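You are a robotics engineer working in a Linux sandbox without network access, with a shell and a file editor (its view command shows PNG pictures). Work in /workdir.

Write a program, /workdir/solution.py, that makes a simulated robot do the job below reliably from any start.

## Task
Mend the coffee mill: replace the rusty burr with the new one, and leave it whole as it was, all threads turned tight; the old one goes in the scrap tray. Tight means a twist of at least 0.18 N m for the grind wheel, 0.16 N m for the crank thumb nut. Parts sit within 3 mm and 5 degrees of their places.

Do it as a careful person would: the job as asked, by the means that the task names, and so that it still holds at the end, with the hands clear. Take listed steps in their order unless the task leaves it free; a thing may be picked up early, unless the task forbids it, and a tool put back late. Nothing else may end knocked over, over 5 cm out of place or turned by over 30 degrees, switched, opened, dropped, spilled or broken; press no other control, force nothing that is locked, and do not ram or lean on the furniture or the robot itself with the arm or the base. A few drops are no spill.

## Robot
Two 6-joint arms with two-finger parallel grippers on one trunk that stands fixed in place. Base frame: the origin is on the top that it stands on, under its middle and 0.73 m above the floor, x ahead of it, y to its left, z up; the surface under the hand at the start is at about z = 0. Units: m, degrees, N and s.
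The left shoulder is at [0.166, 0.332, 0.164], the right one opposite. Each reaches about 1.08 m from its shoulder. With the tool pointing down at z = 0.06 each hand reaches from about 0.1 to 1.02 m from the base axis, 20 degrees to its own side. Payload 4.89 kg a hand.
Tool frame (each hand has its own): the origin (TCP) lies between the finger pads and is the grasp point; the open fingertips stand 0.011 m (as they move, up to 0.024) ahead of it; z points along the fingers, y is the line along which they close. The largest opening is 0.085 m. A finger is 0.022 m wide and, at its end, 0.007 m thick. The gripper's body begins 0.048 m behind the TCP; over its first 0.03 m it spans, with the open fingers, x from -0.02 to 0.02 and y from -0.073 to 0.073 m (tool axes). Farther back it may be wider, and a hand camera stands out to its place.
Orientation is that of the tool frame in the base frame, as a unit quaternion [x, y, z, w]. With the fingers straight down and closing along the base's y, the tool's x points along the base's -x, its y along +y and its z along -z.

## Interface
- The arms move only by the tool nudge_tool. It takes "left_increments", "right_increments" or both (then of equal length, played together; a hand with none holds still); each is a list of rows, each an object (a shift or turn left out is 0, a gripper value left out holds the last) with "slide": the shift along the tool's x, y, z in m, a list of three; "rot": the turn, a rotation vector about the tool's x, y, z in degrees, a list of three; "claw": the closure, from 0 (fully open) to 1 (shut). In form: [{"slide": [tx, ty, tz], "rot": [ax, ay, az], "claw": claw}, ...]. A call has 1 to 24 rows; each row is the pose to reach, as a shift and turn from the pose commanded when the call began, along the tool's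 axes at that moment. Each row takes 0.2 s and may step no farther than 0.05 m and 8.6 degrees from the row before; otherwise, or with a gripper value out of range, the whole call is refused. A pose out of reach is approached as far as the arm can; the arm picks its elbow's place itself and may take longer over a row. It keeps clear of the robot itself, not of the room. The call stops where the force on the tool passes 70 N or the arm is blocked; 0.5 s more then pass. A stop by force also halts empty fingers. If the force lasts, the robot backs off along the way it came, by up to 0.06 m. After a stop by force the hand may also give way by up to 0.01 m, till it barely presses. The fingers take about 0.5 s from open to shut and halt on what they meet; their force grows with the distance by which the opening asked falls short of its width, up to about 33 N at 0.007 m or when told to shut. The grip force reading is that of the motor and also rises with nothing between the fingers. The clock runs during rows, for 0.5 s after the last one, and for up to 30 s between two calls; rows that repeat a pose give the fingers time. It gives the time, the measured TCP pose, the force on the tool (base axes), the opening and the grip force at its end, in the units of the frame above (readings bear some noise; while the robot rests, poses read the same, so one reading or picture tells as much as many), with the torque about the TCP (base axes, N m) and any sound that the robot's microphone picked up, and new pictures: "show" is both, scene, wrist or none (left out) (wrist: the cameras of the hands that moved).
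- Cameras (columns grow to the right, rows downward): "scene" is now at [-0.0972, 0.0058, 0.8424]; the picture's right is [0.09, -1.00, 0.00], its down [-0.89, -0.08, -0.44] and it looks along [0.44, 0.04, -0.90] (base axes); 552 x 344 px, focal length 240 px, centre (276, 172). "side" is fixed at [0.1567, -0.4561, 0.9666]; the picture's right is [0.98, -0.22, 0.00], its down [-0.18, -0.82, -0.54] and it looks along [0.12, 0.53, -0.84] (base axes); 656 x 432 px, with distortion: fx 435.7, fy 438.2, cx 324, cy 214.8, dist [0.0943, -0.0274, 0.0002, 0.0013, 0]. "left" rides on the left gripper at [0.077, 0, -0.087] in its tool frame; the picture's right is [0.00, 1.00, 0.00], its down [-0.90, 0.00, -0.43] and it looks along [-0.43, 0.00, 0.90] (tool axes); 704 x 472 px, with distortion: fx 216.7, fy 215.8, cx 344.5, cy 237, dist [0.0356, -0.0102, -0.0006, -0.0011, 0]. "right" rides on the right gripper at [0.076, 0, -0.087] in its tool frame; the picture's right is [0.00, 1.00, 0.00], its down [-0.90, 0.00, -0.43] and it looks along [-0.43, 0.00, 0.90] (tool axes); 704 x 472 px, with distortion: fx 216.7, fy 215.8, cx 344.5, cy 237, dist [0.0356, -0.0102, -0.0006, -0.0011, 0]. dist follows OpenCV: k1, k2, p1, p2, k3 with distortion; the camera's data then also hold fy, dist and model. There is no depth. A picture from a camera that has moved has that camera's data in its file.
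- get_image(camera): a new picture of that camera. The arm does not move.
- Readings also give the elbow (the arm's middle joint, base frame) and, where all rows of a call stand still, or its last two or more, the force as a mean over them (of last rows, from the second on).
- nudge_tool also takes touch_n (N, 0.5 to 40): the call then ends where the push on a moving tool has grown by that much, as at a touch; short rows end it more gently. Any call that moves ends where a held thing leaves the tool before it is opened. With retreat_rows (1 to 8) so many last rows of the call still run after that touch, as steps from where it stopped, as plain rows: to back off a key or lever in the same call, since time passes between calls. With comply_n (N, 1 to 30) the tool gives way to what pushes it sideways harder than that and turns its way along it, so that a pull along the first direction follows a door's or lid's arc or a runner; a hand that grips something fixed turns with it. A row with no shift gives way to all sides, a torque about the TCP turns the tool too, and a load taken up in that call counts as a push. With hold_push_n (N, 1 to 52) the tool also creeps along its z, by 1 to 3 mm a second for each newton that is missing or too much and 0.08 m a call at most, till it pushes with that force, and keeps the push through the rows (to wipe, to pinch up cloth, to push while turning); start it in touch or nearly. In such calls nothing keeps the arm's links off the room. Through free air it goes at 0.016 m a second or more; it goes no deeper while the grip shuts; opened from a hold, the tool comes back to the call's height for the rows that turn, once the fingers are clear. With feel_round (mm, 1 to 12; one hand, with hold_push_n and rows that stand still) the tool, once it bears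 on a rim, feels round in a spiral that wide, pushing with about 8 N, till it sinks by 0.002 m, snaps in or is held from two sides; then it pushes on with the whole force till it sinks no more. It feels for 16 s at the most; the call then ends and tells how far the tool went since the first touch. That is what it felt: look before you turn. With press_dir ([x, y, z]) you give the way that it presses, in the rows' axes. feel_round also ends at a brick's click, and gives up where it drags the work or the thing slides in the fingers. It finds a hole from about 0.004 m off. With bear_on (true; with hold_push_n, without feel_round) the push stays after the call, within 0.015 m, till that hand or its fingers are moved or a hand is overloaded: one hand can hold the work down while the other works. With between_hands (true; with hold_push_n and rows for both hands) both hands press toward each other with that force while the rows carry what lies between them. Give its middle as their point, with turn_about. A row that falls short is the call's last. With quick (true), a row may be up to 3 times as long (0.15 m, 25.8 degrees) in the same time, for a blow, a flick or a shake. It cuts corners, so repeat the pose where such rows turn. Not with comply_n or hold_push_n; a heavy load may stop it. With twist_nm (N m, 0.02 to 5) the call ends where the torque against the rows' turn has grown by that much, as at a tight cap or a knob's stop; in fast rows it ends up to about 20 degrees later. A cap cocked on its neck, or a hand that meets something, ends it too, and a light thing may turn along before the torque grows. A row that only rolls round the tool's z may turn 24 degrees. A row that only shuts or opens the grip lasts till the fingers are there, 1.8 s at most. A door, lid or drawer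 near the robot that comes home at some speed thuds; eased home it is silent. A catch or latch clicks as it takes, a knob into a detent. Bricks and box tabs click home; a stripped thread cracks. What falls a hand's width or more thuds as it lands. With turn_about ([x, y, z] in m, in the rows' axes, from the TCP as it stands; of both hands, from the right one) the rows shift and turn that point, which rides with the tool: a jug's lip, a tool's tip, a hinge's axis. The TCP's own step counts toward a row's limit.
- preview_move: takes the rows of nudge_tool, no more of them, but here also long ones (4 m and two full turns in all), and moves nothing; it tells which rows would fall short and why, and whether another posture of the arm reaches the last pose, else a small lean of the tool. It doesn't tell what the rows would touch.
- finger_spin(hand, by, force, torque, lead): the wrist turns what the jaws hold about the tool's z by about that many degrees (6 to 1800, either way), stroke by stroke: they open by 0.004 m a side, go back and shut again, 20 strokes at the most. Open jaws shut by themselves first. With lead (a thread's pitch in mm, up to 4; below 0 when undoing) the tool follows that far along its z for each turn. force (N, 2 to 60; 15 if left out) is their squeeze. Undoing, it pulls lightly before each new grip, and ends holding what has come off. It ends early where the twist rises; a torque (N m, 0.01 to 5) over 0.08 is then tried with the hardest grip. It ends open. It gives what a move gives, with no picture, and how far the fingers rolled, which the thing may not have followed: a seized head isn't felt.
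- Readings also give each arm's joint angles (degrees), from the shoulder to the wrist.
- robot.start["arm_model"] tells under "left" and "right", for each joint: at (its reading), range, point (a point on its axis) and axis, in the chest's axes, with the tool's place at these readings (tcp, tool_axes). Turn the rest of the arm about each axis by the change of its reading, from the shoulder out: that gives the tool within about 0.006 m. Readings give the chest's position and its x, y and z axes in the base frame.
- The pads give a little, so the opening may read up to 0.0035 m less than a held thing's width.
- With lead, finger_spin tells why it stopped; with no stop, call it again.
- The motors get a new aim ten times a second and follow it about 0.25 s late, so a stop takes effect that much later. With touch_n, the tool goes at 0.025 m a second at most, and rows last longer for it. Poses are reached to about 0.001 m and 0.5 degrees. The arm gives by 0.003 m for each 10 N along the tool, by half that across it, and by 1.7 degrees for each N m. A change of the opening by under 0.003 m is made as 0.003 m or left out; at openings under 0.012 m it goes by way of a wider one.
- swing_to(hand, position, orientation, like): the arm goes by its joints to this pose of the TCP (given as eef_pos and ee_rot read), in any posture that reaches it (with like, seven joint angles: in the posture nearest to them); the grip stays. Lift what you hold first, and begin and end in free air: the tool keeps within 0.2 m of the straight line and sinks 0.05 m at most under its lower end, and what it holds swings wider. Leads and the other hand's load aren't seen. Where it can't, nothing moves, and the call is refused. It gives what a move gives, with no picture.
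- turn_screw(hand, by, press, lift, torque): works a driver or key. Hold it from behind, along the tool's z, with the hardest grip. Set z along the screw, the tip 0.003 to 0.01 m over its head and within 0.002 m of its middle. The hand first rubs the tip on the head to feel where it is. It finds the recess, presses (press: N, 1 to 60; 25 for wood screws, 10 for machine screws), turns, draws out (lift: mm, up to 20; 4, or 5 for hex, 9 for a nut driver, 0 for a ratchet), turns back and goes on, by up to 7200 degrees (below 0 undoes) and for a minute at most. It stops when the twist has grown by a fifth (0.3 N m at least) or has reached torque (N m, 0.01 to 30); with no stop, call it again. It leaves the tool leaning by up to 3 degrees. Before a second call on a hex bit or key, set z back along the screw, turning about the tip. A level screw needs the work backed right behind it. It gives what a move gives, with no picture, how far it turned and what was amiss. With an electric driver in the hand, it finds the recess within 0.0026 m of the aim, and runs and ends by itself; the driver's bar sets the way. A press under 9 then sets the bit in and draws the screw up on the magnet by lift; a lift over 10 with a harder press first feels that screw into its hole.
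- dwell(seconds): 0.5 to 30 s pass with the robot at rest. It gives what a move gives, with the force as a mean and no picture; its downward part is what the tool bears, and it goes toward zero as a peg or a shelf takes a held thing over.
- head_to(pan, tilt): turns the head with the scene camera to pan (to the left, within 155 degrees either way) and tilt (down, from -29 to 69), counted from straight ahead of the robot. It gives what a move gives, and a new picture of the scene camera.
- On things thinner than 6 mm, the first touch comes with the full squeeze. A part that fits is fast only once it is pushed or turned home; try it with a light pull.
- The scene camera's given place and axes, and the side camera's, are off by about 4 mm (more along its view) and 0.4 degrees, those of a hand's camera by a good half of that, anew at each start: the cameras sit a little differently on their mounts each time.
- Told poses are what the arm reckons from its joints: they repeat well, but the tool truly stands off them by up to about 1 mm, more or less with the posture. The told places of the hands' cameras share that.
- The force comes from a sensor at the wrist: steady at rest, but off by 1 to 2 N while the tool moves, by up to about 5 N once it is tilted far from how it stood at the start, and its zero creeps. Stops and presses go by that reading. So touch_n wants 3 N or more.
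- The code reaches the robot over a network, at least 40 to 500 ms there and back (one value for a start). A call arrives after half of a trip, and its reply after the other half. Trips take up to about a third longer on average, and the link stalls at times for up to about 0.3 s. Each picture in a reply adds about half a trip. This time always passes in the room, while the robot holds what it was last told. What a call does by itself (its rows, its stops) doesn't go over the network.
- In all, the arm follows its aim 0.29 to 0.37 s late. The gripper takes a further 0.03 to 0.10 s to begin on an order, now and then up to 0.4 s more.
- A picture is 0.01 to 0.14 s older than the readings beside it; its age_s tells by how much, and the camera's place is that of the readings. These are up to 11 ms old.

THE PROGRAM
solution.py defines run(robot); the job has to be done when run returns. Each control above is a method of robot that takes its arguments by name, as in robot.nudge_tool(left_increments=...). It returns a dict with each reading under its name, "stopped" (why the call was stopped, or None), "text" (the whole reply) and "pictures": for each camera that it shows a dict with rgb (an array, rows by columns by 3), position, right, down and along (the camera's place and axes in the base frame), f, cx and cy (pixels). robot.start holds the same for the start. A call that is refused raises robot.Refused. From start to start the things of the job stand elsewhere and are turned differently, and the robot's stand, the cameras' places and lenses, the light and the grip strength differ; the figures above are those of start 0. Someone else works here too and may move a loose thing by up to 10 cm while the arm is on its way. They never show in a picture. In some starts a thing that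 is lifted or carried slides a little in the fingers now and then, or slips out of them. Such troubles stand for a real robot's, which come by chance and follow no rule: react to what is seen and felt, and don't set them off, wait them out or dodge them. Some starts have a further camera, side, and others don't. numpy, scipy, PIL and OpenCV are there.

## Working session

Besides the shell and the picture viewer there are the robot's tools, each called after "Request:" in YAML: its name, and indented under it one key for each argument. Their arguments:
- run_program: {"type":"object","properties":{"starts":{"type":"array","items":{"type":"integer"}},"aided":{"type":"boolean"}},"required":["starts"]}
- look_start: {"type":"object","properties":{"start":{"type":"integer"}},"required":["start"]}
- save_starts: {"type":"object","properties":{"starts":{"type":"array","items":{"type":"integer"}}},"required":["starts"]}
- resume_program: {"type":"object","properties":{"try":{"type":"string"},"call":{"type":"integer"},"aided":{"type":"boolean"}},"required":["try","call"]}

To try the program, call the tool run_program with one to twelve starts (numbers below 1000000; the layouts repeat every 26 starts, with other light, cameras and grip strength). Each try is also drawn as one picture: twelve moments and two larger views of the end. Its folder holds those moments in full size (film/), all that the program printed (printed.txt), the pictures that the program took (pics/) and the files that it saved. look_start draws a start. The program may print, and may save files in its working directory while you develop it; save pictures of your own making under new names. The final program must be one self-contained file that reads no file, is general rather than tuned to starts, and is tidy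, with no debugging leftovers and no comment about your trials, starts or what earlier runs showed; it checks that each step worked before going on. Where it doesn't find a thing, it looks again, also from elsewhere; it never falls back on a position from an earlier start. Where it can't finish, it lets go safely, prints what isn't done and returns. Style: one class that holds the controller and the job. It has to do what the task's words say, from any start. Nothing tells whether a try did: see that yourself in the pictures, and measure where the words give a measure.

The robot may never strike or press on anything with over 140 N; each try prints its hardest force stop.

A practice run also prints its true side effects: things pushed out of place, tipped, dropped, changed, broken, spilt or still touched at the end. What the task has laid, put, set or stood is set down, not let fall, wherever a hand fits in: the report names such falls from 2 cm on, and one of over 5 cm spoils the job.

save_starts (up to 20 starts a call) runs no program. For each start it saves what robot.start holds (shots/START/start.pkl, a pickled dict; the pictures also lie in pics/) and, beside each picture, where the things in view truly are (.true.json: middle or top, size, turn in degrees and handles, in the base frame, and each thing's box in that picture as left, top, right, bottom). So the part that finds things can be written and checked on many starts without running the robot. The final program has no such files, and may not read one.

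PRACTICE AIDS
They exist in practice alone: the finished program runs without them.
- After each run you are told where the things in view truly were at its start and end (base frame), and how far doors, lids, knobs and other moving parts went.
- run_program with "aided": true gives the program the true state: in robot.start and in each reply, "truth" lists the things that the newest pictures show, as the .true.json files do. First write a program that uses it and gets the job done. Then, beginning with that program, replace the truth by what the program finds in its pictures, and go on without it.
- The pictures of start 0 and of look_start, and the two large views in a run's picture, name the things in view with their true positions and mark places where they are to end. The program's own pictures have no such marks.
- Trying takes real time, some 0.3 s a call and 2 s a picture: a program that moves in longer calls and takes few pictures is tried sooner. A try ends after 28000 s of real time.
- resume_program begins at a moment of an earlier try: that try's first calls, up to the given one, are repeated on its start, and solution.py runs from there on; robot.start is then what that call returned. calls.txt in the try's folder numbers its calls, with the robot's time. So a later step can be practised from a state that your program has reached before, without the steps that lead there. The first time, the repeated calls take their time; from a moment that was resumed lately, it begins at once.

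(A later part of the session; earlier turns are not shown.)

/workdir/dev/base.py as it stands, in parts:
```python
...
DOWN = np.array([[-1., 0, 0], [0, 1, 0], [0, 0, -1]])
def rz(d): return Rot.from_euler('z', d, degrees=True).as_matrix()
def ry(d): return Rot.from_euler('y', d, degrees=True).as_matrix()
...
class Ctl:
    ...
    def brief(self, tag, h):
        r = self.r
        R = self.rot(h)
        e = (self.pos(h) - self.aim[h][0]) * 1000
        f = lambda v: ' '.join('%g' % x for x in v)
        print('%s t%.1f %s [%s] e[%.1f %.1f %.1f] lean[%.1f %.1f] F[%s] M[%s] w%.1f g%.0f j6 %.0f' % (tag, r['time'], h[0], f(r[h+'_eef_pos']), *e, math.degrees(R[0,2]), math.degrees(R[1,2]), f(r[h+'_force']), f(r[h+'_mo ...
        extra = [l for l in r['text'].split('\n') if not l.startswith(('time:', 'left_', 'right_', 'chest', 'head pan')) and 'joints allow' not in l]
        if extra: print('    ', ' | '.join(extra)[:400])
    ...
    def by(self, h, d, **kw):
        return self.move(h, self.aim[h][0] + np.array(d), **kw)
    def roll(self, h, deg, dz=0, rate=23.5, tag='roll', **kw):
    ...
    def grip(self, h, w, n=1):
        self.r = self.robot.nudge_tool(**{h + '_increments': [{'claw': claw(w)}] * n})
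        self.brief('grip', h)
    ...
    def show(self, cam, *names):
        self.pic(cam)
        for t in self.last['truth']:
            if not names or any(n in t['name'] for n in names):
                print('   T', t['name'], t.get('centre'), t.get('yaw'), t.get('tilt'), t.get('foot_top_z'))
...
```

Request:
resume_program:
  try: "011_start4"
  call: 245
  aided: true

```text
start 4: the program ran to its end; ended at 549 s after 91 calls; force stops 0; side effects: cmill wheel is still touched; picture: runs/012_start4/film.png
truly, at the start (base frame, m): coffee mill body middle [0.368, -0.18, 0.102], turned -93.0 degrees; new burr middle [0.259, -0.331, 0.02], turned -107.0 degrees; mill hopper middle [0.368, -0.18, 0.133], turned -93.0 degrees; lock collar middle [0.368, -0.18, 0.176], turned -93.0 degrees; mill crank middle [0.366, -0.23, 0.203], turned -93.0 degrees; grind wheel middle [0.368, -0.18, 0.168], turned -93.0 degrees; crank thumb nut middle [0.368, -0.18, 0.201], turned -93.0 degrees; rusty burr middle [0.368, -0.18, 0.119], turned -93.0 degrees; cmill scrap top [0.274, 0.375, 0.004], turned -60.0 degrees; coffee mill leaflet middle [0.62, 0.079, 0.133], turned -100.0 degrees
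truly, at the end (base frame, m): coffee mill body middle [0.363, -0.169, 0.102], turned -90.0 degrees; new burr middle [0.363, -0.169, 0.119], turned -35.0 degrees; mill hopper middle [0.363, -0.169, 0.133], turned -91.0 degrees; lock collar middle [0.468, -0.279, 0.005], turned -90.0 degrees; mill crank middle [0.398, -0.469, 0.023], turned -92.0 degrees; grind wheel middle [0.363, -0.169, 0.177], turned 112.0 degrees; crank thumb nut middle [0.469, -0.359, 0.009], turned -145.0 degrees; rusty burr middle [0.273, 0.374, 0.02], turned -48.0 degrees; cmill scrap top [0.274, 0.375, 0.004], turned -60.0 degrees; coffee mill drawer middle [0.343, -0.169, 0.028], slid to 0.0 (shut 0.0, open 0.06); blue parts tray middle [0.259, -0.331, 0.006], turned -107.0 degrees; coffee mill leaflet middle [0.62, 0.079, 0.133], turned -100.0 degrees
truly, parts that move: coffee mill drawer slides from 0 (shut) to 60 (open) mm: 0 at the start, 0 to 0 on the way, 0 at the end
l got
   T coffee mill body [0.362, -0.17, 0.102] -90.0 0 [0.0, 0.204]
   T grind wheel [0.363, -0.17, 0.195] 112.0 0 [0.191, 0.2]
push t523.0 r [0.3651 -0.1705 0.2163] e[-0.3 0.1 1.2] lean[-0.5 0.1] F[-4.1 -1.3 2.4] M[0.04 0.14 -0.01] w32.4 g40 j6 -165
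wig t528.5 r [0.3655 -0.1704 0.2138] e[0.1 0.2 -0.3] lean[-0.1 0.1] F[0 -1 -0.7] M[0.14 -0.02 -0.01] w32.4 g40 j6 -165
   T coffee mill body [0.364, -0.17, 0.102] -90.0 0 [0.0, 0.204]
   T grind wheel [0.364, -0.17, 0.193] 112.0 0 [0.188, 0.198]
ins t531.5 r [0.3655 -0.1705 0.1971] e[0.1 0.1 0.0] lean[-0.2 0.1] F[-0.1 -0.8 -2.6] M[0.12 -0.02 -0.01] w32.4 g40 j6 -165
     stopped in row 11 (right hand): the force on the tool changed by as much as was asked; the commanded pose now lies on the row's line, as far along as the tool got
grip t532.6 r [0.3657 -0.1705 0.1973] e[0.3 0.1 0.2] lean[-0.2 0.1] F[-0.3 -1 -0.1] M[0.14 -0.04 -0.01] w45.6 g0 j6 -165
move t533.5 r [0.3657 -0.1705 0.1972] e[0.3 0.1 0.4] lean[-0.2 0.1] F[-0.1 -0.9 0] M[0.14 -0.03 -0.01] w45.6 g0 j6 -165
grip t534.7 r [0.3654 -0.1706 0.1974] e[0.0 0.0 0.6] lean[-0.2 -0.0] F[-1.1 -1.4 0.3] M[0.1 0.01 0] w32.4 g39 j6 -165
move t536.4 r [0.3659 -0.1707 0.222] e[0.5 -0.1 1.2] lean[-0.0 0.1] F[0.4 -0.8 -0.9] M[0.11 0.05 -0.01] w32.4 g40 j6 -165
=== offset (0, 1.2) [ 0.3654 -0.1706]
move t537.4 r [0.3647 -0.1693 0.2206] e[-0.7 0.1 0.3] lean[-0.0 0.1] F[0.1 -0.7 -0.9] M[0.1 0.01 0] w32.4 g40 j6 -165
ins t539.5 r [0.365 -0.1696 0.216] e[-0.4 -0.2 0.0] lean[-0.0 0.1] F[-0.7 -1.7 -0.4] M[0.09 0.01 0] w32.4 g40 j6 -165
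     stopped in row 8 (right hand): the force on the tool changed by as much as was asked; the commanded pose now lies on the row's line, as far along as the tool got
   T coffee mill body [0.363, -0.17, 0.102] -90.0 0 [0.0, 0.204]
   T grind wheel [0.363, -0.169, 0.195] 112.0 0 [0.191, 0.2]
push t540.6 r [0.3651 -0.1694 0.2161] e[-0.3 0.0 1.3] lean[0.0 -0.1] F[-0.8 -4.6 2.3] M[0.02 0.04 0.02] w32.4 g40 j6 -165
wig t546.2 r [0.3649 -0.1697 0.2145] e[-0.5 -0.3 0.7] lean[-0.0 0.1] F[0.1 -0.5 -0.8] M[0.08 0 -0.01] w32.4 g40 j6 -165
   T coffee mill body [0.363, -0.169, 0.102] -90.0 0 [0.0, 0.204]
   T grind wheel [0.363, -0.169, 0.193] 112.0 0 [0.189, 0.198]
ins t549.0 r [0.365 -0.1693 0.1975] e[-0.4 0.1 0.0] lean[-0.0 0.1] F[-0.3 -0.7 0.3] M[0.07 -0.03 -0.02] w32.4 g40 j6 -165
     stopped in row 10 (right hand): the force on the tool changed by as much as was asked; the commanded pose now lies on the row's line, as far along as the tool got
```

```bash
cd /workdir; grep -v "^roll\|^move\|T mill crank\|thumb\|^grip" runs/012*/printed.txt | sed 's/ lean\[[^]]*\]//;s/ M\[[^]]*\]//;s/stopped in row \([0-9]*\).*/STOP \1/;s/ 0 \[0.0, 0.204\]//;s/ g[0-9]* j6.*//' | cut -c1-130 | head -130; tail -1 runs/012*/calls.txt
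```

```text
push t403.8 r [0.3641 -0.1724 0.2143] e[0.0 0.0 1.1] F[-1.2 -1.3 2.6] w33.5
push t404.7 r [0.3641 -0.1724 0.2142] e[0.0 0.0 2.0] F[-1.1 -1.3 2.7] w33.5
push t405.7 r [0.364 -0.1728 0.2119] e[-0.1 -0.4 0.7] F[-0.7 -1.1 -0.7] w33.5
   T coffee mill body [0.364, -0.173, 0.102] -90.0
   T grind wheel [0.364, -0.172, 0.192] 125.0 2 [0.187, 0.198]
ins t408.5 r [0.3641 -0.1725 0.1959] e[0.0 -0.1 0.0] F[-0.4 0.4 -0.3] w33.5
     STOP 10
   T coffee mill body [0.364, -0.172, 0.102] -90.0
   T grind wheel [0.364, -0.172, 0.177] 124.0 0 [0.172, 0.181]
=== offset (0.7, 0) [ 0.364  -0.1726]
ins t417.5 r [0.3647 -0.1728 0.2162] e[0.0 -0.2 0.0] F[0.1 -0.7 0.5] w33.5
     STOP 8
   T coffee mill body [0.363, -0.172, 0.102] -90.0
   T grind wheel [0.364, -0.172, 0.195] 124.0 0 [0.191, 0.2]
push t418.6 r [0.3647 -0.1728 0.2162] e[0.0 -0.2 1.2] F[-0.5 -0.8 3.2] w33.5
wig t424.1 r [0.365 -0.172 0.2135] e[0.3 0.6 -0.5] F[0.1 -0.7 -0.7] w33.5
   T coffee mill body [0.365, -0.172, 0.102] -90.0
   T grind wheel [0.365, -0.171, 0.193] 124.0 0 [0.188, 0.197]
ins t427.0 r [0.3648 -0.1719 0.1973] e[0.1 0.7 0.0] F[-0.4 -0.9 0.2] w33.5
     STOP 10
=== offset (0, 0.7) [ 0.3649 -0.1719]
ins t435.8 r [0.3643 -0.1715 0.2159] e[-0.6 -0.3 0.0] F[-1 -1.2 0.2] w33.5
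     STOP 8
   T coffee mill body [0.364, -0.172, 0.102] -90.0
   T grind wheel [0.364, -0.171, 0.195] 123.0 1 [0.19, 0.2]
push t436.9 r [0.3645 -0.1715 0.2159] e[-0.4 -0.3 1.2] F[-4.4 -1.7 3.1] w33.5
wig t442.4 r [0.3652 -0.1709 0.2134] e[0.3 0.3 -0.3] F[1.5 -0.8 -0.7] w33.5
   T coffee mill body [0.365, -0.171, 0.102] -90.0
   T grind wheel [0.365, -0.17, 0.193] 123.0 0 [0.188, 0.197]
ins t445.3 r [0.3653 -0.1709 0.1975] e[0.4 0.3 0.0] F[0.3 -1 0.1] w33.5
     STOP 10
=== offset (-1.2, 0) [ 0.3653 -0.1709]
ins t454.8 r [0.3643 -0.1708 0.2107] e[0.2 0.1 0.4] F[0 -0.9 -0.4] w33.5
   T coffee mill body [0.364, -0.171, 0.102] -90.0
   T grind wheel [0.364, -0.17, 0.19] 122.0 0 [0.185, 0.194]
ins t457.3 r [0.3642 -0.1711 0.1975] e[0.1 -0.2 0.0] F[-0.5 -0.5 0] w33.5
     STOP 9
=== offset (0, -1.2) [ 0.3642 -0.1713]
ins t466.6 r [0.3643 -0.1718 0.2152] e[0.1 0.7 0.0] F[-0.5 -0.4 -0.1] w33.5
     STOP 9
   T coffee mill body [0.363, -0.171, 0.102] -90.0
   T grind wheel [0.364, -0.171, 0.195] 121.0 0 [0.191, 0.2]
push t467.8 r [0.3642 -0.1721 0.2152] e[0.0 0.4 1.2] F[-1.5 1.6 2.6] w33.5
wig t473.3 r [0.3642 -0.1725 0.2131] e[0.0 0.0 0.1] F[-2.1 0.1 -0.8] w33.5
   T coffee mill body [0.364, -0.171, 0.102] -90.0
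   T grind wheel [0.364, -0.172, 0.193] 121.0 0 [0.188, 0.197]
ins t476.2 r [0.3647 -0.1725 0.1965] e[0.5 0.0 0.0] F[-0.4 -0.9 0] w33.2
     STOP 11
=== offset (1.3, 1.3) [ 0.3641 -0.1723]
ins t485.2 r [0.365 -0.1717 0.2156] e[-0.4 -0.7 0.0] F[-0.2 -1.2 0.8] w32.4
     STOP 9
   T coffee mill body [0.363, -0.171, 0.102] -90.0
   T grind wheel [0.364, -0.171, 0.194] 111.0 6 [0.188, 0.201]
push t486.4 r [0.3652 -0.1716 0.2156] e[-0.2 -0.6 1.2] F[-4 -4.7 3.2] w32.4
wig t491.9 r [0.3661 -0.1715 0.2131] e[0.7 -0.5 -0.3] F[-0.9 -0.4 -0.7] w32.4
   T coffee mill body [0.364, -0.171, 0.102] -90.0
   T grind wheel [0.365, -0.171, 0.192] 111.0 6 [0.185, 0.199]
ins t494.6 r [0.3654 -0.1713 0.1987] e[0.0 -0.3 0.0] F[-0.1 -0.5 0.4] w32.4
     STOP 10
=== offset (-1.3, 1.3) [ 0.3653 -0.1715]
ins t503.7 r [0.3645 -0.1709 0.2152] e[0.5 -0.7 0.0] F[0.2 -0.9 0.1] w32.4
     STOP 9
   T coffee mill body [0.363, -0.171, 0.102] -90.0
   T grind wheel [0.363, -0.17, 0.195] 112.0 0 [0.19, 0.199]
push t504.8 r [0.3645 -0.1707 0.2152] e[0.5 -0.5 1.2] F[-0.2 -4 2.7] w32.4
wig t510.3 r [0.3642 -0.1705 0.2129] e[0.2 -0.3 -0.1] F[0 -0.7 -0.8] w32.4
   T coffee mill body [0.363, -0.17, 0.102] -90.0
   T grind wheel [0.363, -0.17, 0.193] 112.0 0 [0.188, 0.197]
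ins t513.2 r [0.3644 -0.1704 0.1965] e[0.4 -0.2 0.0] F[-0.6 -0.9 0.6] w32.4
     STOP 10
=== offset (1.2, 0) [ 0.3642 -0.1706]
ins t521.8 r [0.365 -0.1705 0.2163] e[-0.4 0.1 0.0] F[-0.9 -1 -0.3] w32.4
     STOP 8
   T coffee mill body [0.362, -0.17, 0.102] -90.0
   T grind wheel [0.363, -0.17, 0.195] 112.0 0 [0.191, 0.2]
push t523.0 r [0.3651 -0.1705 0.2163] e[-0.3 0.1 1.2] F[-4.1 -1.3 2.4] w32.4
wig t528.5 r [0.3655 -0.1704 0.2138] e[0.1 0.2 -0.3] F[0 -1 -0.7] w32.4
   T coffee mill body [0.364, -0.17, 0.102] -90.0
   T grind wheel [0.364, -0.17, 0.193] 112.0 0 [0.188, 0.198]
ins t531.5 r [0.3655 -0.1705 0.1971] e[0.1 0.1 0.0] F[-0.1 -0.8 -2.6] w32.4
     STOP 11
=== offset (0, 1.2) [ 0.3654 -0.1706]
ins t539.5 r [0.365 -0.1696 0.216] e[-0.4 -0.2 0.0] F[-0.7 -1.7 -0.4] w32.4
     STOP 8
   T coffee mill body [0.363, -0.17, 0.102] -90.0
   T grind wheel [0.363, -0.169, 0.195] 112.0 0 [0.191, 0.2]
push t540.6 r [0.3651 -0.1694 0.2161] e[-0.3 0.0 1.3] F[-0.8 -4.6 2.3] w32.4
wig t546.2 r [0.3649 -0.1697 0.2145] e[-0.5 -0.3 0.7] F[0.1 -0.5 -0.8] w32.4
   T coffee mill body [0.363, -0.169, 0.102] -90.0
   T grind wheel [0.363, -0.169, 0.193] 112.0 0 [0.189, 0.198]
ins t549.0 r [0.365 -0.1693 0.1975] e[-0.4 0.1 0.0] F[-0.3 -0.7 0.3] w32.4
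     STOP 10
336 549.0 s nudge_tool
```

```bash
cd /workdir; ls; cat dev/base.py; echo ------; cat dev/e9.py; echo -----; cat dev/e8.py
```

```text
dev
dump.py
pics
runs
shots
solution.py
start0
import numpy as np, cv2, math, pickle, time
from scipy.spatial.transform import Rotation as Rot

DOWN = np.array([[-1., 0, 0], [0, 1, 0], [0, 0, -1]])
def rz(d): return Rot.from_euler('z', d, degrees=True).as_matrix()
def ry(d): return Rot.from_euler('y', d, degrees=True).as_matrix()
def rx(d): return Rot.from_euler('x', d, degrees=True).as_matrix()
def claw(w): return float(np.clip(1 - w / 0.0853, 0, 1))
def tip(w): return float(np.interp(w, [0, .022, .034, .045, .06, .085], [.0242, .0243, .0233, .0219, .0191, .011]))

class Ctl:
    def __init__(self, robot):
        self.robot = robot
        self.r = robot.start
        self.aim = {h: (self.pos(h), self.rot(h)) for h in ('left', 'right')}
    def pos(self, h): return np.array(self.r[h + '_eef_pos'])
    def rot(self, h): return Rot.from_quat(self.r[h + '_ee_rot']).as_matrix()
    def brief(self, tag, h):
        r = self.r
        R = self.rot(h)
        e = (self.pos(h) - self.aim[h][0]) * 1000
        f = lambda v: ' '.join('%g' % x for x in v)
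        print('%s t%.1f %s [%s] e[%.1f %.1f %.1f] lean[%.1f %.1f] F[%s] M[%s] w%.1f g%.0f j6 %.0f' % (tag, r['time'], h[0], f(r[h+'_eef_pos']), *e, math.degrees(R[0,2]), math.degrees(R[1,2]), f(r[h+'_force']), f(r[h+'_moment']), r[h+'_width']*1000, r[h+'_gripper_force'], r[h+'_joint angles'][6]))
        extra = [l for l in r['text'].split('\n') if not l.startswith(('time:', 'left_', 'right_', 'chest', 'head pan')) and 'joints allow' not in l]
        if extra: print('    ', ' | '.join(extra)[:400])
    def sync(self, h):
        self.aim[h] = (self.pos(h), self.rot(h))
    def play(self, h, poses, claws=None, tag='move', **kw):
        p0, R0 = self.aim[h]
        rows = [{'slide': (R0.T @ (p - p0)).tolist(), 'rot': Rot.from_matrix(R0.T @ R).as_rotvec(degrees=True).tolist()} for p, R in poses]
        if claws is not None:
            for r in rows: r['claw'] = claws
        self.r = self.robot.nudge_tool(**{h + '_increments': rows}, **kw)
        self.aim[h] = poses[-1]
        if self.r['stopped'] or 'out of reach' in self.r['text'] or 'hold_push_n' in kw:
            d = poses[-1][0] - p0
            if np.linalg.norm(d) > 1e-6 and 'touch_n' in kw:
                d = d / np.linalg.norm(d)
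                self.aim[h] = (p0 + d * (d @ (self.pos(h) - p0)), poses[-1][1])
            else:
                self.sync(h)
        self.brief(tag, h)
    def move(self, h, p=None, R=None, claw=None, step=0.045, turn=8.4, hold=0, tag='move', **kw):
        p0, R0 = self.aim[h]
        p = p0 if p is None else np.array(p, float)
        R = R0 if R is None else R
        rv = Rot.from_matrix(R0.T @ R).as_rotvec()
        n = max(1, math.ceil(np.linalg.norm(p - p0) / step), math.ceil(np.degrees(np.linalg.norm(rv)) / turn))
        poses = [(p0 + (p - p0) * i / n, R0 @ Rot.from_rotvec(rv * i / n).as_matrix()) for i in range(1, n + 1)]
        poses += [poses[-1]] * hold
        for i in range(0, len(poses), 24):
            self.play(h, poses[i:i + 24], claw, tag, **kw)
            if self.r['stopped']: break
        return self.r
    def by(self, h, d, **kw):
        return self.move(h, self.aim[h][0] + np.array(d), **kw)
    def roll(self, h, deg, dz=0, rate=23.5, tag='roll', **kw):
        p0, R0 = self.aim[h]
        n = math.ceil(abs(deg) / rate)
        rows = [{'slide': [0, 0, dz * i / n], 'rot': [0, 0, deg * i / n]} for i in range(1, n + 1)]
        j0 = self.r[h + '_joint angles'][6]
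        self.r = self.robot.nudge_tool(**{h + '_increments': rows}, **kw)
        if self.r['stopped']:
            f = (self.r[h + '_joint angles'][6] - j0) * (1 if h == 'right' else -1) / deg
        else: f = 1
        self.aim[h] = (p0 + R0[:, 2] * dz * f, R0 @ rz(deg * f))
        if 'hold_push_n' in kw: self.aim[h] = (np.r_[p0[:2], self.pos(h)[2]], self.aim[h][1])
        self.brief(tag, h)
    def grip(self, h, w, n=1):
        self.r = self.robot.nudge_tool(**{h + '_increments': [{'claw': claw(w)}] * n})
        self.brief('grip', h)
    def pic(self, cam):
        r = self.robot.get_image(camera=cam)
        self.last = r
        return r['pictures'][cam]
    def show(self, cam, *names):
        self.pic(cam)
        for t in self.last['truth']:
            if not names or any(n in t['name'] for n in names):
                print('   T', t['name'], t.get('centre'), t.get('yaw'), t.get('tilt'), t.get('foot_top_z'))
    def where(self, name, r=None):
        for t in (r or self.last)['truth']:
            if name in t['name']: return t
    def spin(self, h, **kw):
        self.r = self.robot.finger_spin(hand=h, **kw)
        self.sync(h)
        self.brief('spin', h)
    def dwell(self, h, s=0.5):
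        self.r = self.robot.dwell(seconds=s)
        self.brief('dwell', h)
------
def T(yaw, tilt=0): return rz(yaw) @ ry(tilt) @ DOWN
def fix(c, h):
    p, R = c.aim[h]
    c.aim[h] = (p + 0.7 * (c.pos(h) - p), c.rot(h))
def fetch(c, h, name, ztip, w, yaw=None, off=0):
    c.move(h, [0.5,-0.38,0.3], T(-10), claw=claw(w+0.014))
    fix(c, h)
    c.show(h, name)
    t = c.where(name)
    p = np.array(t['centre']); y = t['yaw']
    if off: p[:2] -= off*np.array([math.cos(math.radians(y)), math.sin(math.radians(y))])
    R = T(112) if yaw is None else T(y + yaw)
    c.move(h, [p[0],p[1],0.12], R)
    c.move(h, [p[0],p[1],ztip+tip(w)], R, step=0.02)
    c.grip(h, 0)
    c.show(h, name)
    c.by(h, [0,0,0.29-ztip-tip(w)+ (0.0 if ztip>0.02 else -0.03)])
    fix(c, h)
    c.show(h, name)
    t = c.where(name); p = np.array(t['centre']); y = t['yaw']
    if off: p[:2] -= off*np.array([math.cos(math.radians(y)), math.sin(math.radians(y))])
    print('inhand', c.rot(h).T @ (p - c.pos(h)))
def mill(c, h):
    c.show('left','body')
    m = np.array(c.where('mill body')['centre']); m[2]=0
    return m, c.where('mill body')['yaw']
def screw(c, h, name, w, pitch):
    for i in range(10):
        c.roll(h, 330, pitch*330/360, rate=20 if i < 5 else 14, twist_nm=0.1, tag='scr')
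        c.show('left', name, 'body', 'hopper', 'crank')
        if c.r['stopped']: break
        c.grip(h, w+0.012)
        c.roll(h, -330)
        c.grip(h, 0)
    c.grip(h, w+0.012)
    c.roll(h, -100 - c.r['right_joint angles'][6])
    c.grip(h, 0)
    for i in range(12):
        c.roll(h, 3, rate=3, tag='tight')
        if i%2: c.show('left', name, 'body')
    c.grip(h, w+0.012)
    c.by(h, [0,0,0.08])
    c.show('left', name, 'body', 'hopper', 'crank')


def wiggle(c, h, rad, turns=3, dz=0.0):
    p, R = c.aim[h]
    poses=[]
    for i in range(1,23):
        a=2*math.pi*turns*i/22; r=rad*min(1,i/14)
        poses.append((p+[r*math.cos(a), r*math.sin(a), -dz*i/22], R))
    poses += [(p-[0,0,dz],R)]*2
    c.play(h, poses, tag='wig')
def run(robot):
    c = Ctl(robot)
    h='right'
    for i in range(3):
        c.by(h,[0,0,-0.001],tag='push')
    c.show('left','wheel','body')
    if c.r['right_force'][2] > 2:
        c.by(h,[0,0,0.0015],tag='push')
        wiggle(c,h,0.0012)
        c.show('left','wheel','body')
    p=c.aim[h][0]
    c.move(h, np.r_[p[:2],0.19], step=0.002, touch_n=4, tag='ins')
    c.show('left','wheel','body')
    for d in ((0.7,0),(0,0.7),(-1.2,0),(0,-1.2),(1.3,1.3),(-1.3,1.3),(1.2,0),(0,1.2)):
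        c.grip(h,0.046); c.move(h,np.r_[c.aim[h][0][:2],0.1735+tip(0.034)]); c.grip(h,0)
        ctr=c.pos(h)[:2].copy()
        c.move(h,np.r_[c.aim[h][0][:2],0.1975+tip(0.034)],step=0.005)
        fix(c,h)
        print('=== offset',d,ctr)
        c.move(h,np.r_[ctr+np.array(d)*1e-3,0.197+tip(0.034)])
        c.move(h,np.r_[ctr+np.array(d)*1e-3,0.187+tip(0.034)],step=0.001,touch_n=5,tag='ins')
        c.show('left','wheel','body')
        if c.r['stopped']:
            c.by(h,[0,0,-0.0012],tag='push')
            wiggle(c,h,0.0016,dz=0.001)
            c.show('left','wheel','body')
        c.move(h, np.r_[c.aim[h][0][:2],0.19], step=0.002, touch_n=4, tag='ins')
        if c.pos(h)[2]>0.2:
            c.by(h,[0,0,0.004]); 
            c.move(h, np.r_[ctr,c.aim[h][0][2]])
            c.move(h, np.r_[ctr,0.19], step=0.002, touch_n=6, tag='ins2')
            c.show('left','wheel','body')
            if c.pos(h)[2]>0.2: return
-----
def T(yaw, tilt=0): return rz(yaw) @ ry(tilt) @ DOWN
def fix(c, h):
    p, R = c.aim[h]
    c.aim[h] = (p + 0.7 * (c.pos(h) - p), c.rot(h))
def fetch(c, h, name, ztip, w, yaw=None, off=0):
    c.move(h, [0.5,-0.38,0.3], T(-10), claw=claw(w+0.014))
    fix(c, h)
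    c.show(h, name)
    t = c.where(name)
    p = np.array(t['centre']); y = t['yaw']
    if off: p[:2] -= off*np.array([math.cos(math.radians(y)), math.sin(math.radians(y))])
    R = T(112) if yaw is None else T(y + yaw)
    c.move(h, [p[0],p[1],0.12], R)
    c.move(h, [p[0],p[1],ztip+tip(w)], R, step=0.02)
    c.grip(h, 0)
    c.show(h, name)
    c.by(h, [0,0,0.29-ztip-tip(w)+ (0.0 if ztip>0.02 else -0.03)])
    fix(c, h)
    c.show(h, name)
    t = c.where(name); p = np.array(t['centre']); y = t['yaw']
    if off: p[:2] -= off*np.array([math.cos(math.radians(y)), math.sin(math.radians(y))])
    print('inhand', c.rot(h).T @ (p - c.pos(h)))
def mill(c, h):
    c.show('left','body')
    m = np.array(c.where('mill body')['centre']); m[2]=0
    return m, c.where('mill body')['yaw']
def screw(c, h, name, w, pitch):
    for i in range(10):
        c.roll(h, 330, pitch*330/360, rate=20 if i < 5 else 14, twist_nm=0.1, tag='scr')
        c.show('left', name, 'body', 'hopper', 'crank')
        if c.r['stopped']: break
        c.grip(h, w+0.012)
        c.roll(h, -330)
        c.grip(h, 0)
    c.grip(h, w+0.012)
    c.roll(h, -100 - c.r['right_joint angles'][6])
    c.grip(h, 0)
    for i in range(12):
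        c.roll(h, 3, rate=3, tag='tight')
        if i%2: c.show('left', name, 'body')
    c.grip(h, w+0.012)
    c.by(h, [0,0,0.08])
    c.show('left', name, 'body', 'hopper', 'crank')

def run(robot):
    c = Ctl(robot)
    h='right'
    m, yaw = mill(c, h)
    fetch(c, h, 'wheel', 0.0015, 0.034)
    m, yaw = mill(c, h)
    c.move(h, m+[0,0,0.25], T(0)); fix(c,h)
    c.roll(h, -165 - c.r['right_joint angles'][6])
    c.move(h, m+[0,0,0.17], step=0.005, touch_n=4, tag='ins')
    c.show('left','wheel','body')
    if c.pos(h)[2] > 0.2:
        return
        c.move(h, hold=4, hold_push_n=10, feel_round=3, tag='feel')
        c.move(h, np.r_[c.aim[h][0][:2],0.17], step=0.005, touch_n=4, tag='ins')
        c.show('left','wheel','body')
    c.by(h, [0,0,-0.001])
    screw(c, h, 'wheel', 0.034, 0.0015)
```

```bash
cd /workdir; cat dev/e7.py; cat dump.py; python3 dump.py | head -80
```

```text
def T(yaw, tilt=0): return rz(yaw) @ ry(tilt) @ DOWN
def fix(c, h):
    p, R = c.aim[h]
    c.aim[h] = (p + 0.7 * (c.pos(h) - p), c.rot(h))
def fetch(c, h, name, ztip, w, yaw=None, off=0):
    c.move(h, [0.5,-0.38,0.3], T(-10), claw=claw(w+0.014))
    fix(c, h)
    c.show(h, name)
    t = c.where(name)
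    p = np.array(t['centre']); y = t['yaw']
    if off: p[:2] -= off*np.array([math.cos(math.radians(y)), math.sin(math.radians(y))])
    R = T(0) if yaw is None else T(y + yaw)
    c.move(h, [p[0],p[1],0.12], R)
    c.move(h, [p[0],p[1],ztip+tip(w)], R, step=0.02)
    c.grip(h, 0)
    c.show(h, name)
    c.by(h, [0,0,0.29-ztip-tip(w)+ (0.0 if ztip>0.02 else -0.03)])
    fix(c, h)
    c.show(h, name)
    t = c.where(name); p = np.array(t['centre']); y = t['yaw']
    if off: p[:2] -= off*np.array([math.cos(math.radians(y)), math.sin(math.radians(y))])
    print('inhand', c.rot(h).T @ (p - c.pos(h)))
def mill(c, h):
    c.show('left','body')
    m = np.array(c.where('mill body')['centre']); m[2]=0
    return m, c.where('mill body')['yaw']
def screw(c, h, name, w, pitch):
    for i in range(10):
        c.roll(h, 330, pitch*330/360, rate=20 if i < 5 else 8, twist_nm=0.1, tag='scr')
        c.show('left', name, 'body', 'hopper', 'crank')
        if c.r['stopped']: break
        c.grip(h, w+0.012)
        c.roll(h, -330)
        c.grip(h, 0)
    c.grip(h, w+0.012)
    c.roll(h, -100 - c.r['right_joint angles'][6])
    c.grip(h, 0)
    for i in range(12):
        c.roll(h, 3, rate=3, tag='tight')
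        if i%2: c.show('left', name, 'body')
    c.grip(h, w+0.012)
    c.by(h, [0,0,0.08])
    c.show('left', name, 'body', 'hopper', 'crank')
def run(robot):
    c = Ctl(robot)
    h='right'
    m, yaw = mill(c, h)
    fetch(c, h, 'hopper', 0.047, 0.022, 0)
    c.move(h, m+[0,0,0.29], T(yaw)); fix(c,h)
    c.move(h, m+[0,0,0.17], step=0.005, touch_n=4, tag='ins')
    c.show('left','hopper','body')
    if c.pos(h)[2] > 0.177:
        c.move(h, hold=4, hold_push_n=10, feel_round=3, tag='feel')
        c.move(h, np.r_[c.aim[h][0][:2],0.17], step=0.005, touch_n=4, tag='ins')
        c.show('left','hopper','body')
    c.grip(h, 0.036)
    c.by(h, [0,0,0.1])
    m, yaw = mill(c, h)
    fetch(c, h, 'wheel', 0.0015, 0.034)
    c.move(h, m+[0,0,0.25], T(0)); fix(c,h)
    c.roll(h, -165 - c.r['right_joint angles'][6])
    c.move(h, m+[0,0,0.17], step=0.005, touch_n=4, tag='ins')
    c.show('left','wheel','body')
    if c.pos(h)[2] > 0.2:
        c.move(h, hold=4, hold_push_n=10, feel_round=3, tag='feel')
        c.move(h, np.r_[c.aim[h][0][:2],0.17], step=0.005, touch_n=4, tag='ins')
        c.show('left','wheel','body')
    c.by(h, [0,0,-0.001])
    screw(c, h, 'wheel', 0.034, 0.0015)
import json,pickle,glob,sys
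for s in [int(a) for a in sys.argv[1:]] or range(26):
    d=pickle.load(open(f'shots/{s}/start.pkl','rb'))
    T={}
    for f in glob.glob(f'shots/{s}/pics/*.true.json'):
        for t in json.load(open(f))['things']: T[t['name']]=t
    g=lambda n:(T[n].get('centre',T[n].get('top')),T[n].get('yaw')) if n in T else None
    print(s,'mill',g('coffee mill body'),'crank',g('mill crank')[1],'new',g('new burr'),'scrap',g('cmill scrap'),'leaf',g('coffee mill leaflet'),len(d['pictures']),[n for n in T if n not in ('cmill scrap','coffee mill body','coffee mill drawer','coffee mill leaflet','crank thumb nut','grind wheel','lock collar','mill crank','mill hopper','new burr','rusty burr','scrap tray','blue parts tray')])
0 mill ([0.273, 0.167, 0.102], -110.0) crank -110.0 new ([0.251, -0.239, 0.02], -114.0) scrap ([0.236, 0.407, 0.004], -73.0) leaf ([0.656, 0.07, 0.133], -92.0) 4 []
1 mill ([0.283, 0.18, 0.102], -112.0) crank -112.0 new ([0.213, -0.283, 0.02], -93.0) scrap ([0.233, 0.384, 0.004], -101.0) leaf ([0.632, 0.172, 0.133], -95.0) 4 []
2 mill ([0.18, -0.05, 0.102], -80.0) crank -80.0 new ([0.207, -0.473, 0.02], -59.0) scrap ([0.278, 0.256, 0.004], -79.0) leaf ([0.643, 0.026, 0.133], -95.0) 4 []
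3 mill ([0.196, -0.099, 0.102], -76.0) crank -76.0 new ([0.226, -0.408, 0.02], -91.0) scrap ([0.239, 0.301, 0.004], -71.0) leaf ([0.639, -0.029, 0.133], -90.0) 4 []
4 mill ([0.368, -0.18, 0.102], -93.0) crank -93.0 new ([0.259, -0.331, 0.02], -107.0) scrap ([0.274, 0.375, 0.004], -60.0) leaf ([0.62, 0.079, 0.133], -100.0) 4 []
5 mill ([0.277, -0.079, 0.102], -72.0) crank -72.0 new ([0.243, -0.288, 0.02], -68.0) scrap ([0.24, 0.424, 0.004], -103.0) leaf ([0.618, 0.053, 0.133], -87.0) 4 []
6 mill ([0.329, -0.139, 0.102], -67.0) crank -67.0 new ([0.257, -0.342, 0.02], -74.0) scrap ([0.224, 0.386, 0.004], -114.0) leaf ([0.626, 0.046, 0.133], -93.0) 4 []
7 mill ([0.23, -0.083, 0.102], -144.0) crank -144.0 new ([0.239, -0.302, 0.02], -114.0) scrap ([0.283, 0.352, 0.004], -89.0) leaf ([0.648, 0.066, 0.133], -88.0) 4 []
8 mill ([0.294, -0.084, 0.062], -178.0) crank -179.0 new ([0.26, -0.367, 0.02], -64.0) scrap ([0.218, 0.324, 0.004], -110.0) leaf ([0.625, -0.093, 0.133], -92.0) 4 []
9 mill ([0.33, -0.157, 0.102], -69.0) crank -69.0 new ([0.254, -0.362, 0.02], -126.0) scrap ([0.245, 0.354, 0.004], -61.0) leaf ([0.621, 0.022, 0.133], -97.0) 4 []
10 mill ([0.277, -0.172, 0.102], -25.0) crank -22.0 new ([0.265, -0.416, 0.02], -104.0) scrap ([0.207, 0.271, 0.004], -99.0) leaf ([0.616, 0.033, 0.133], -98.0) 4 []
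11 mill ([0.187, -0.087, 0.102], -79.0) crank -79.0 new ([0.226, -0.39, 0.02], -59.0) scrap ([0.266, 0.286, 0.004], -86.0) leaf ([0.631, -0.07, 0.133], -98.0) 4 []
12 mill ([0.175, -0.085, 0.102], -128.0) crank -128.0 new ([0.258, -0.265, 0.02], -88.0) scrap ([0.256, 0.449, 0.004], -66.0) leaf ([0.656, 0.158, 0.133], -89.0) 4 []
13 mill ([0.223, -0.15, 0.102], -86.0) crank -86.0 new ([0.237, -0.413, 0.02], -78.0) scrap ([0.234, 0.247, 0.004], -104.0) leaf None 4 []
14 mill ([0.28, 0.192, 0.102], -42.0) crank -42.0 new ([0.225, -0.252, 0.02], -95.0) scrap ([0.246, 0.453, 0.004], -101.0) leaf ([0.63, 0.177, 0.133], -83.0) 4 []
15 mill ([0.23, -0.087, 0.102], -45.0) crank -45.0 new ([0.221, -0.327, 0.02], -110.0) scrap ([0.266, 0.463, 0.004], -73.0) leaf ([0.633, 0.096, 0.133], -82.0) 4 []
16 mill ([0.262, -0.114, 0.102], -20.0) crank -20.0 new ([0.253, -0.412, 0.02], -91.0) scrap ([0.265, 0.32, 0.004], -68.0) leaf ([0.623, 0.043, 0.133], -98.0) 4 []
17 mill ([0.274, -0.181, 0.102], -119.0) crank -119.0 new ([0.232, -0.413, 0.02], -116.0) scrap ([0.265, 0.253, 0.004], -116.0) leaf ([0.605, -0.085, 0.133], -100.0) 4 []
18 mill ([0.255, -0.187, 0.102], -137.0) crank -137.0 new ([0.219, -0.37, 0.02], -61.0) scrap ([0.26, 0.302, 0.004], -106.0) leaf ([0.643, -0.126, 0.133], -88.0) 4 []
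19 mill ([0.34, -0.202, 0.102], -65.0) crank -65.0 new ([0.243, -0.391, 0.02], -58.0) scrap ([0.268, 0.278, 0.004], -123.0) leaf ([0.627, -0.045, 0.133], -95.0) 4 []
20 mill ([0.278, -0.053, 0.102], -129.0) crank -129.0 new ([0.212, -0.374, 0.02], -114.0) scrap ([0.232, 0.254, 0.004], -56.0) leaf ([0.621, -0.057, 0.133], -88.0) 4 []
21 mill ([0.362, -0.186, 0.102], -63.0) crank -63.0 new ([0.257, -0.402, 0.02], -87.0) scrap ([0.245, 0.327, 0.004], -106.0) leaf ([0.617, -0.056, 0.133], -99.0) 4 []
22 mill ([0.348, -0.132, 0.102], -141.0) crank -141.0 new ([0.217, -0.363, 0.02], -69.0) scrap ([0.247, 0.353, 0.004], -65.0) leaf None 4 []
23 mill ([0.265, 0.165, 0.102], -43.0) crank -43.0 new ([0.238, -0.228, 0.02], -83.0) scrap ([0.254, 0.422, 0.004], -62.0) leaf ([0.628, 0.002, 0.133], -82.0) 4 []
24 mill ([0.204, -0.129, 0.102], -35.0) crank -35.0 new ([0.246, -0.322, 0.02], -85.0) scrap ([0.26, 0.258, 0.004], -100.0) leaf ([0.647, -0.03, 0.133], -89.0) 4 []
25 mill ([0.291, -0.169, 0.102], -45.0) crank -45.0 new ([0.211, -0.422, 0.02], -102.0) scrap ([0.247, 0.263, 0.004], -60.0) leaf ([0.652, -0.118, 0.133], -91.0) 4 []
```

```bash
cd /workdir; cat > dev/e10.py <<'EOF'
def T(yaw, tilt=0): return rz(yaw) @ ry(tilt) @ DOWN
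def run(robot):
    c = Ctl(robot)
    h='right'
    c.show('left','wheel','body')
    c.brief('start',h)
    c.by(h,[0,0,-0.0005])
    w=0.034; pitch=0.0015
    for i in range(10):
        c.roll(h, 330, pitch*330/360, rate=20 if i < 5 else 14, twist_nm=0.1, tag='scr')
        c.show('left', 'wheel', 'body', 'hopper')
        if c.r['stopped']: break
        c.grip(h, w+0.012)
        c.roll(h, -330)
        c.grip(h, 0)
    c.grip(h, w+0.012)
    c.roll(h, -100 - c.r['right_joint angles'][6])
    c.grip(h, 0)
    for i in range(12):
        c.roll(h, 3, rate=3, tag='tight')
        if i%3==2: c.show('left', 'wheel', 'body','hopper')
    c.grip(h, w+0.012)
    c.by(h, [0,0,0.08])
    c.show('left', 'wheel', 'body', 'hopper')
EOF
cat dev/base.py dev/e10.py > solution.py
```

```text
(no output)
```

Request:
resume_program:
  try: "012"
  call: 336
  aided: true

```text
refused: try: one of 003_start4, 004_start4, 005_start6, 005_start4, 005_start5, 006_start4, 007_start4, 008_start4, 009_start4, 010_start4, 011_start4, 012_start4
```

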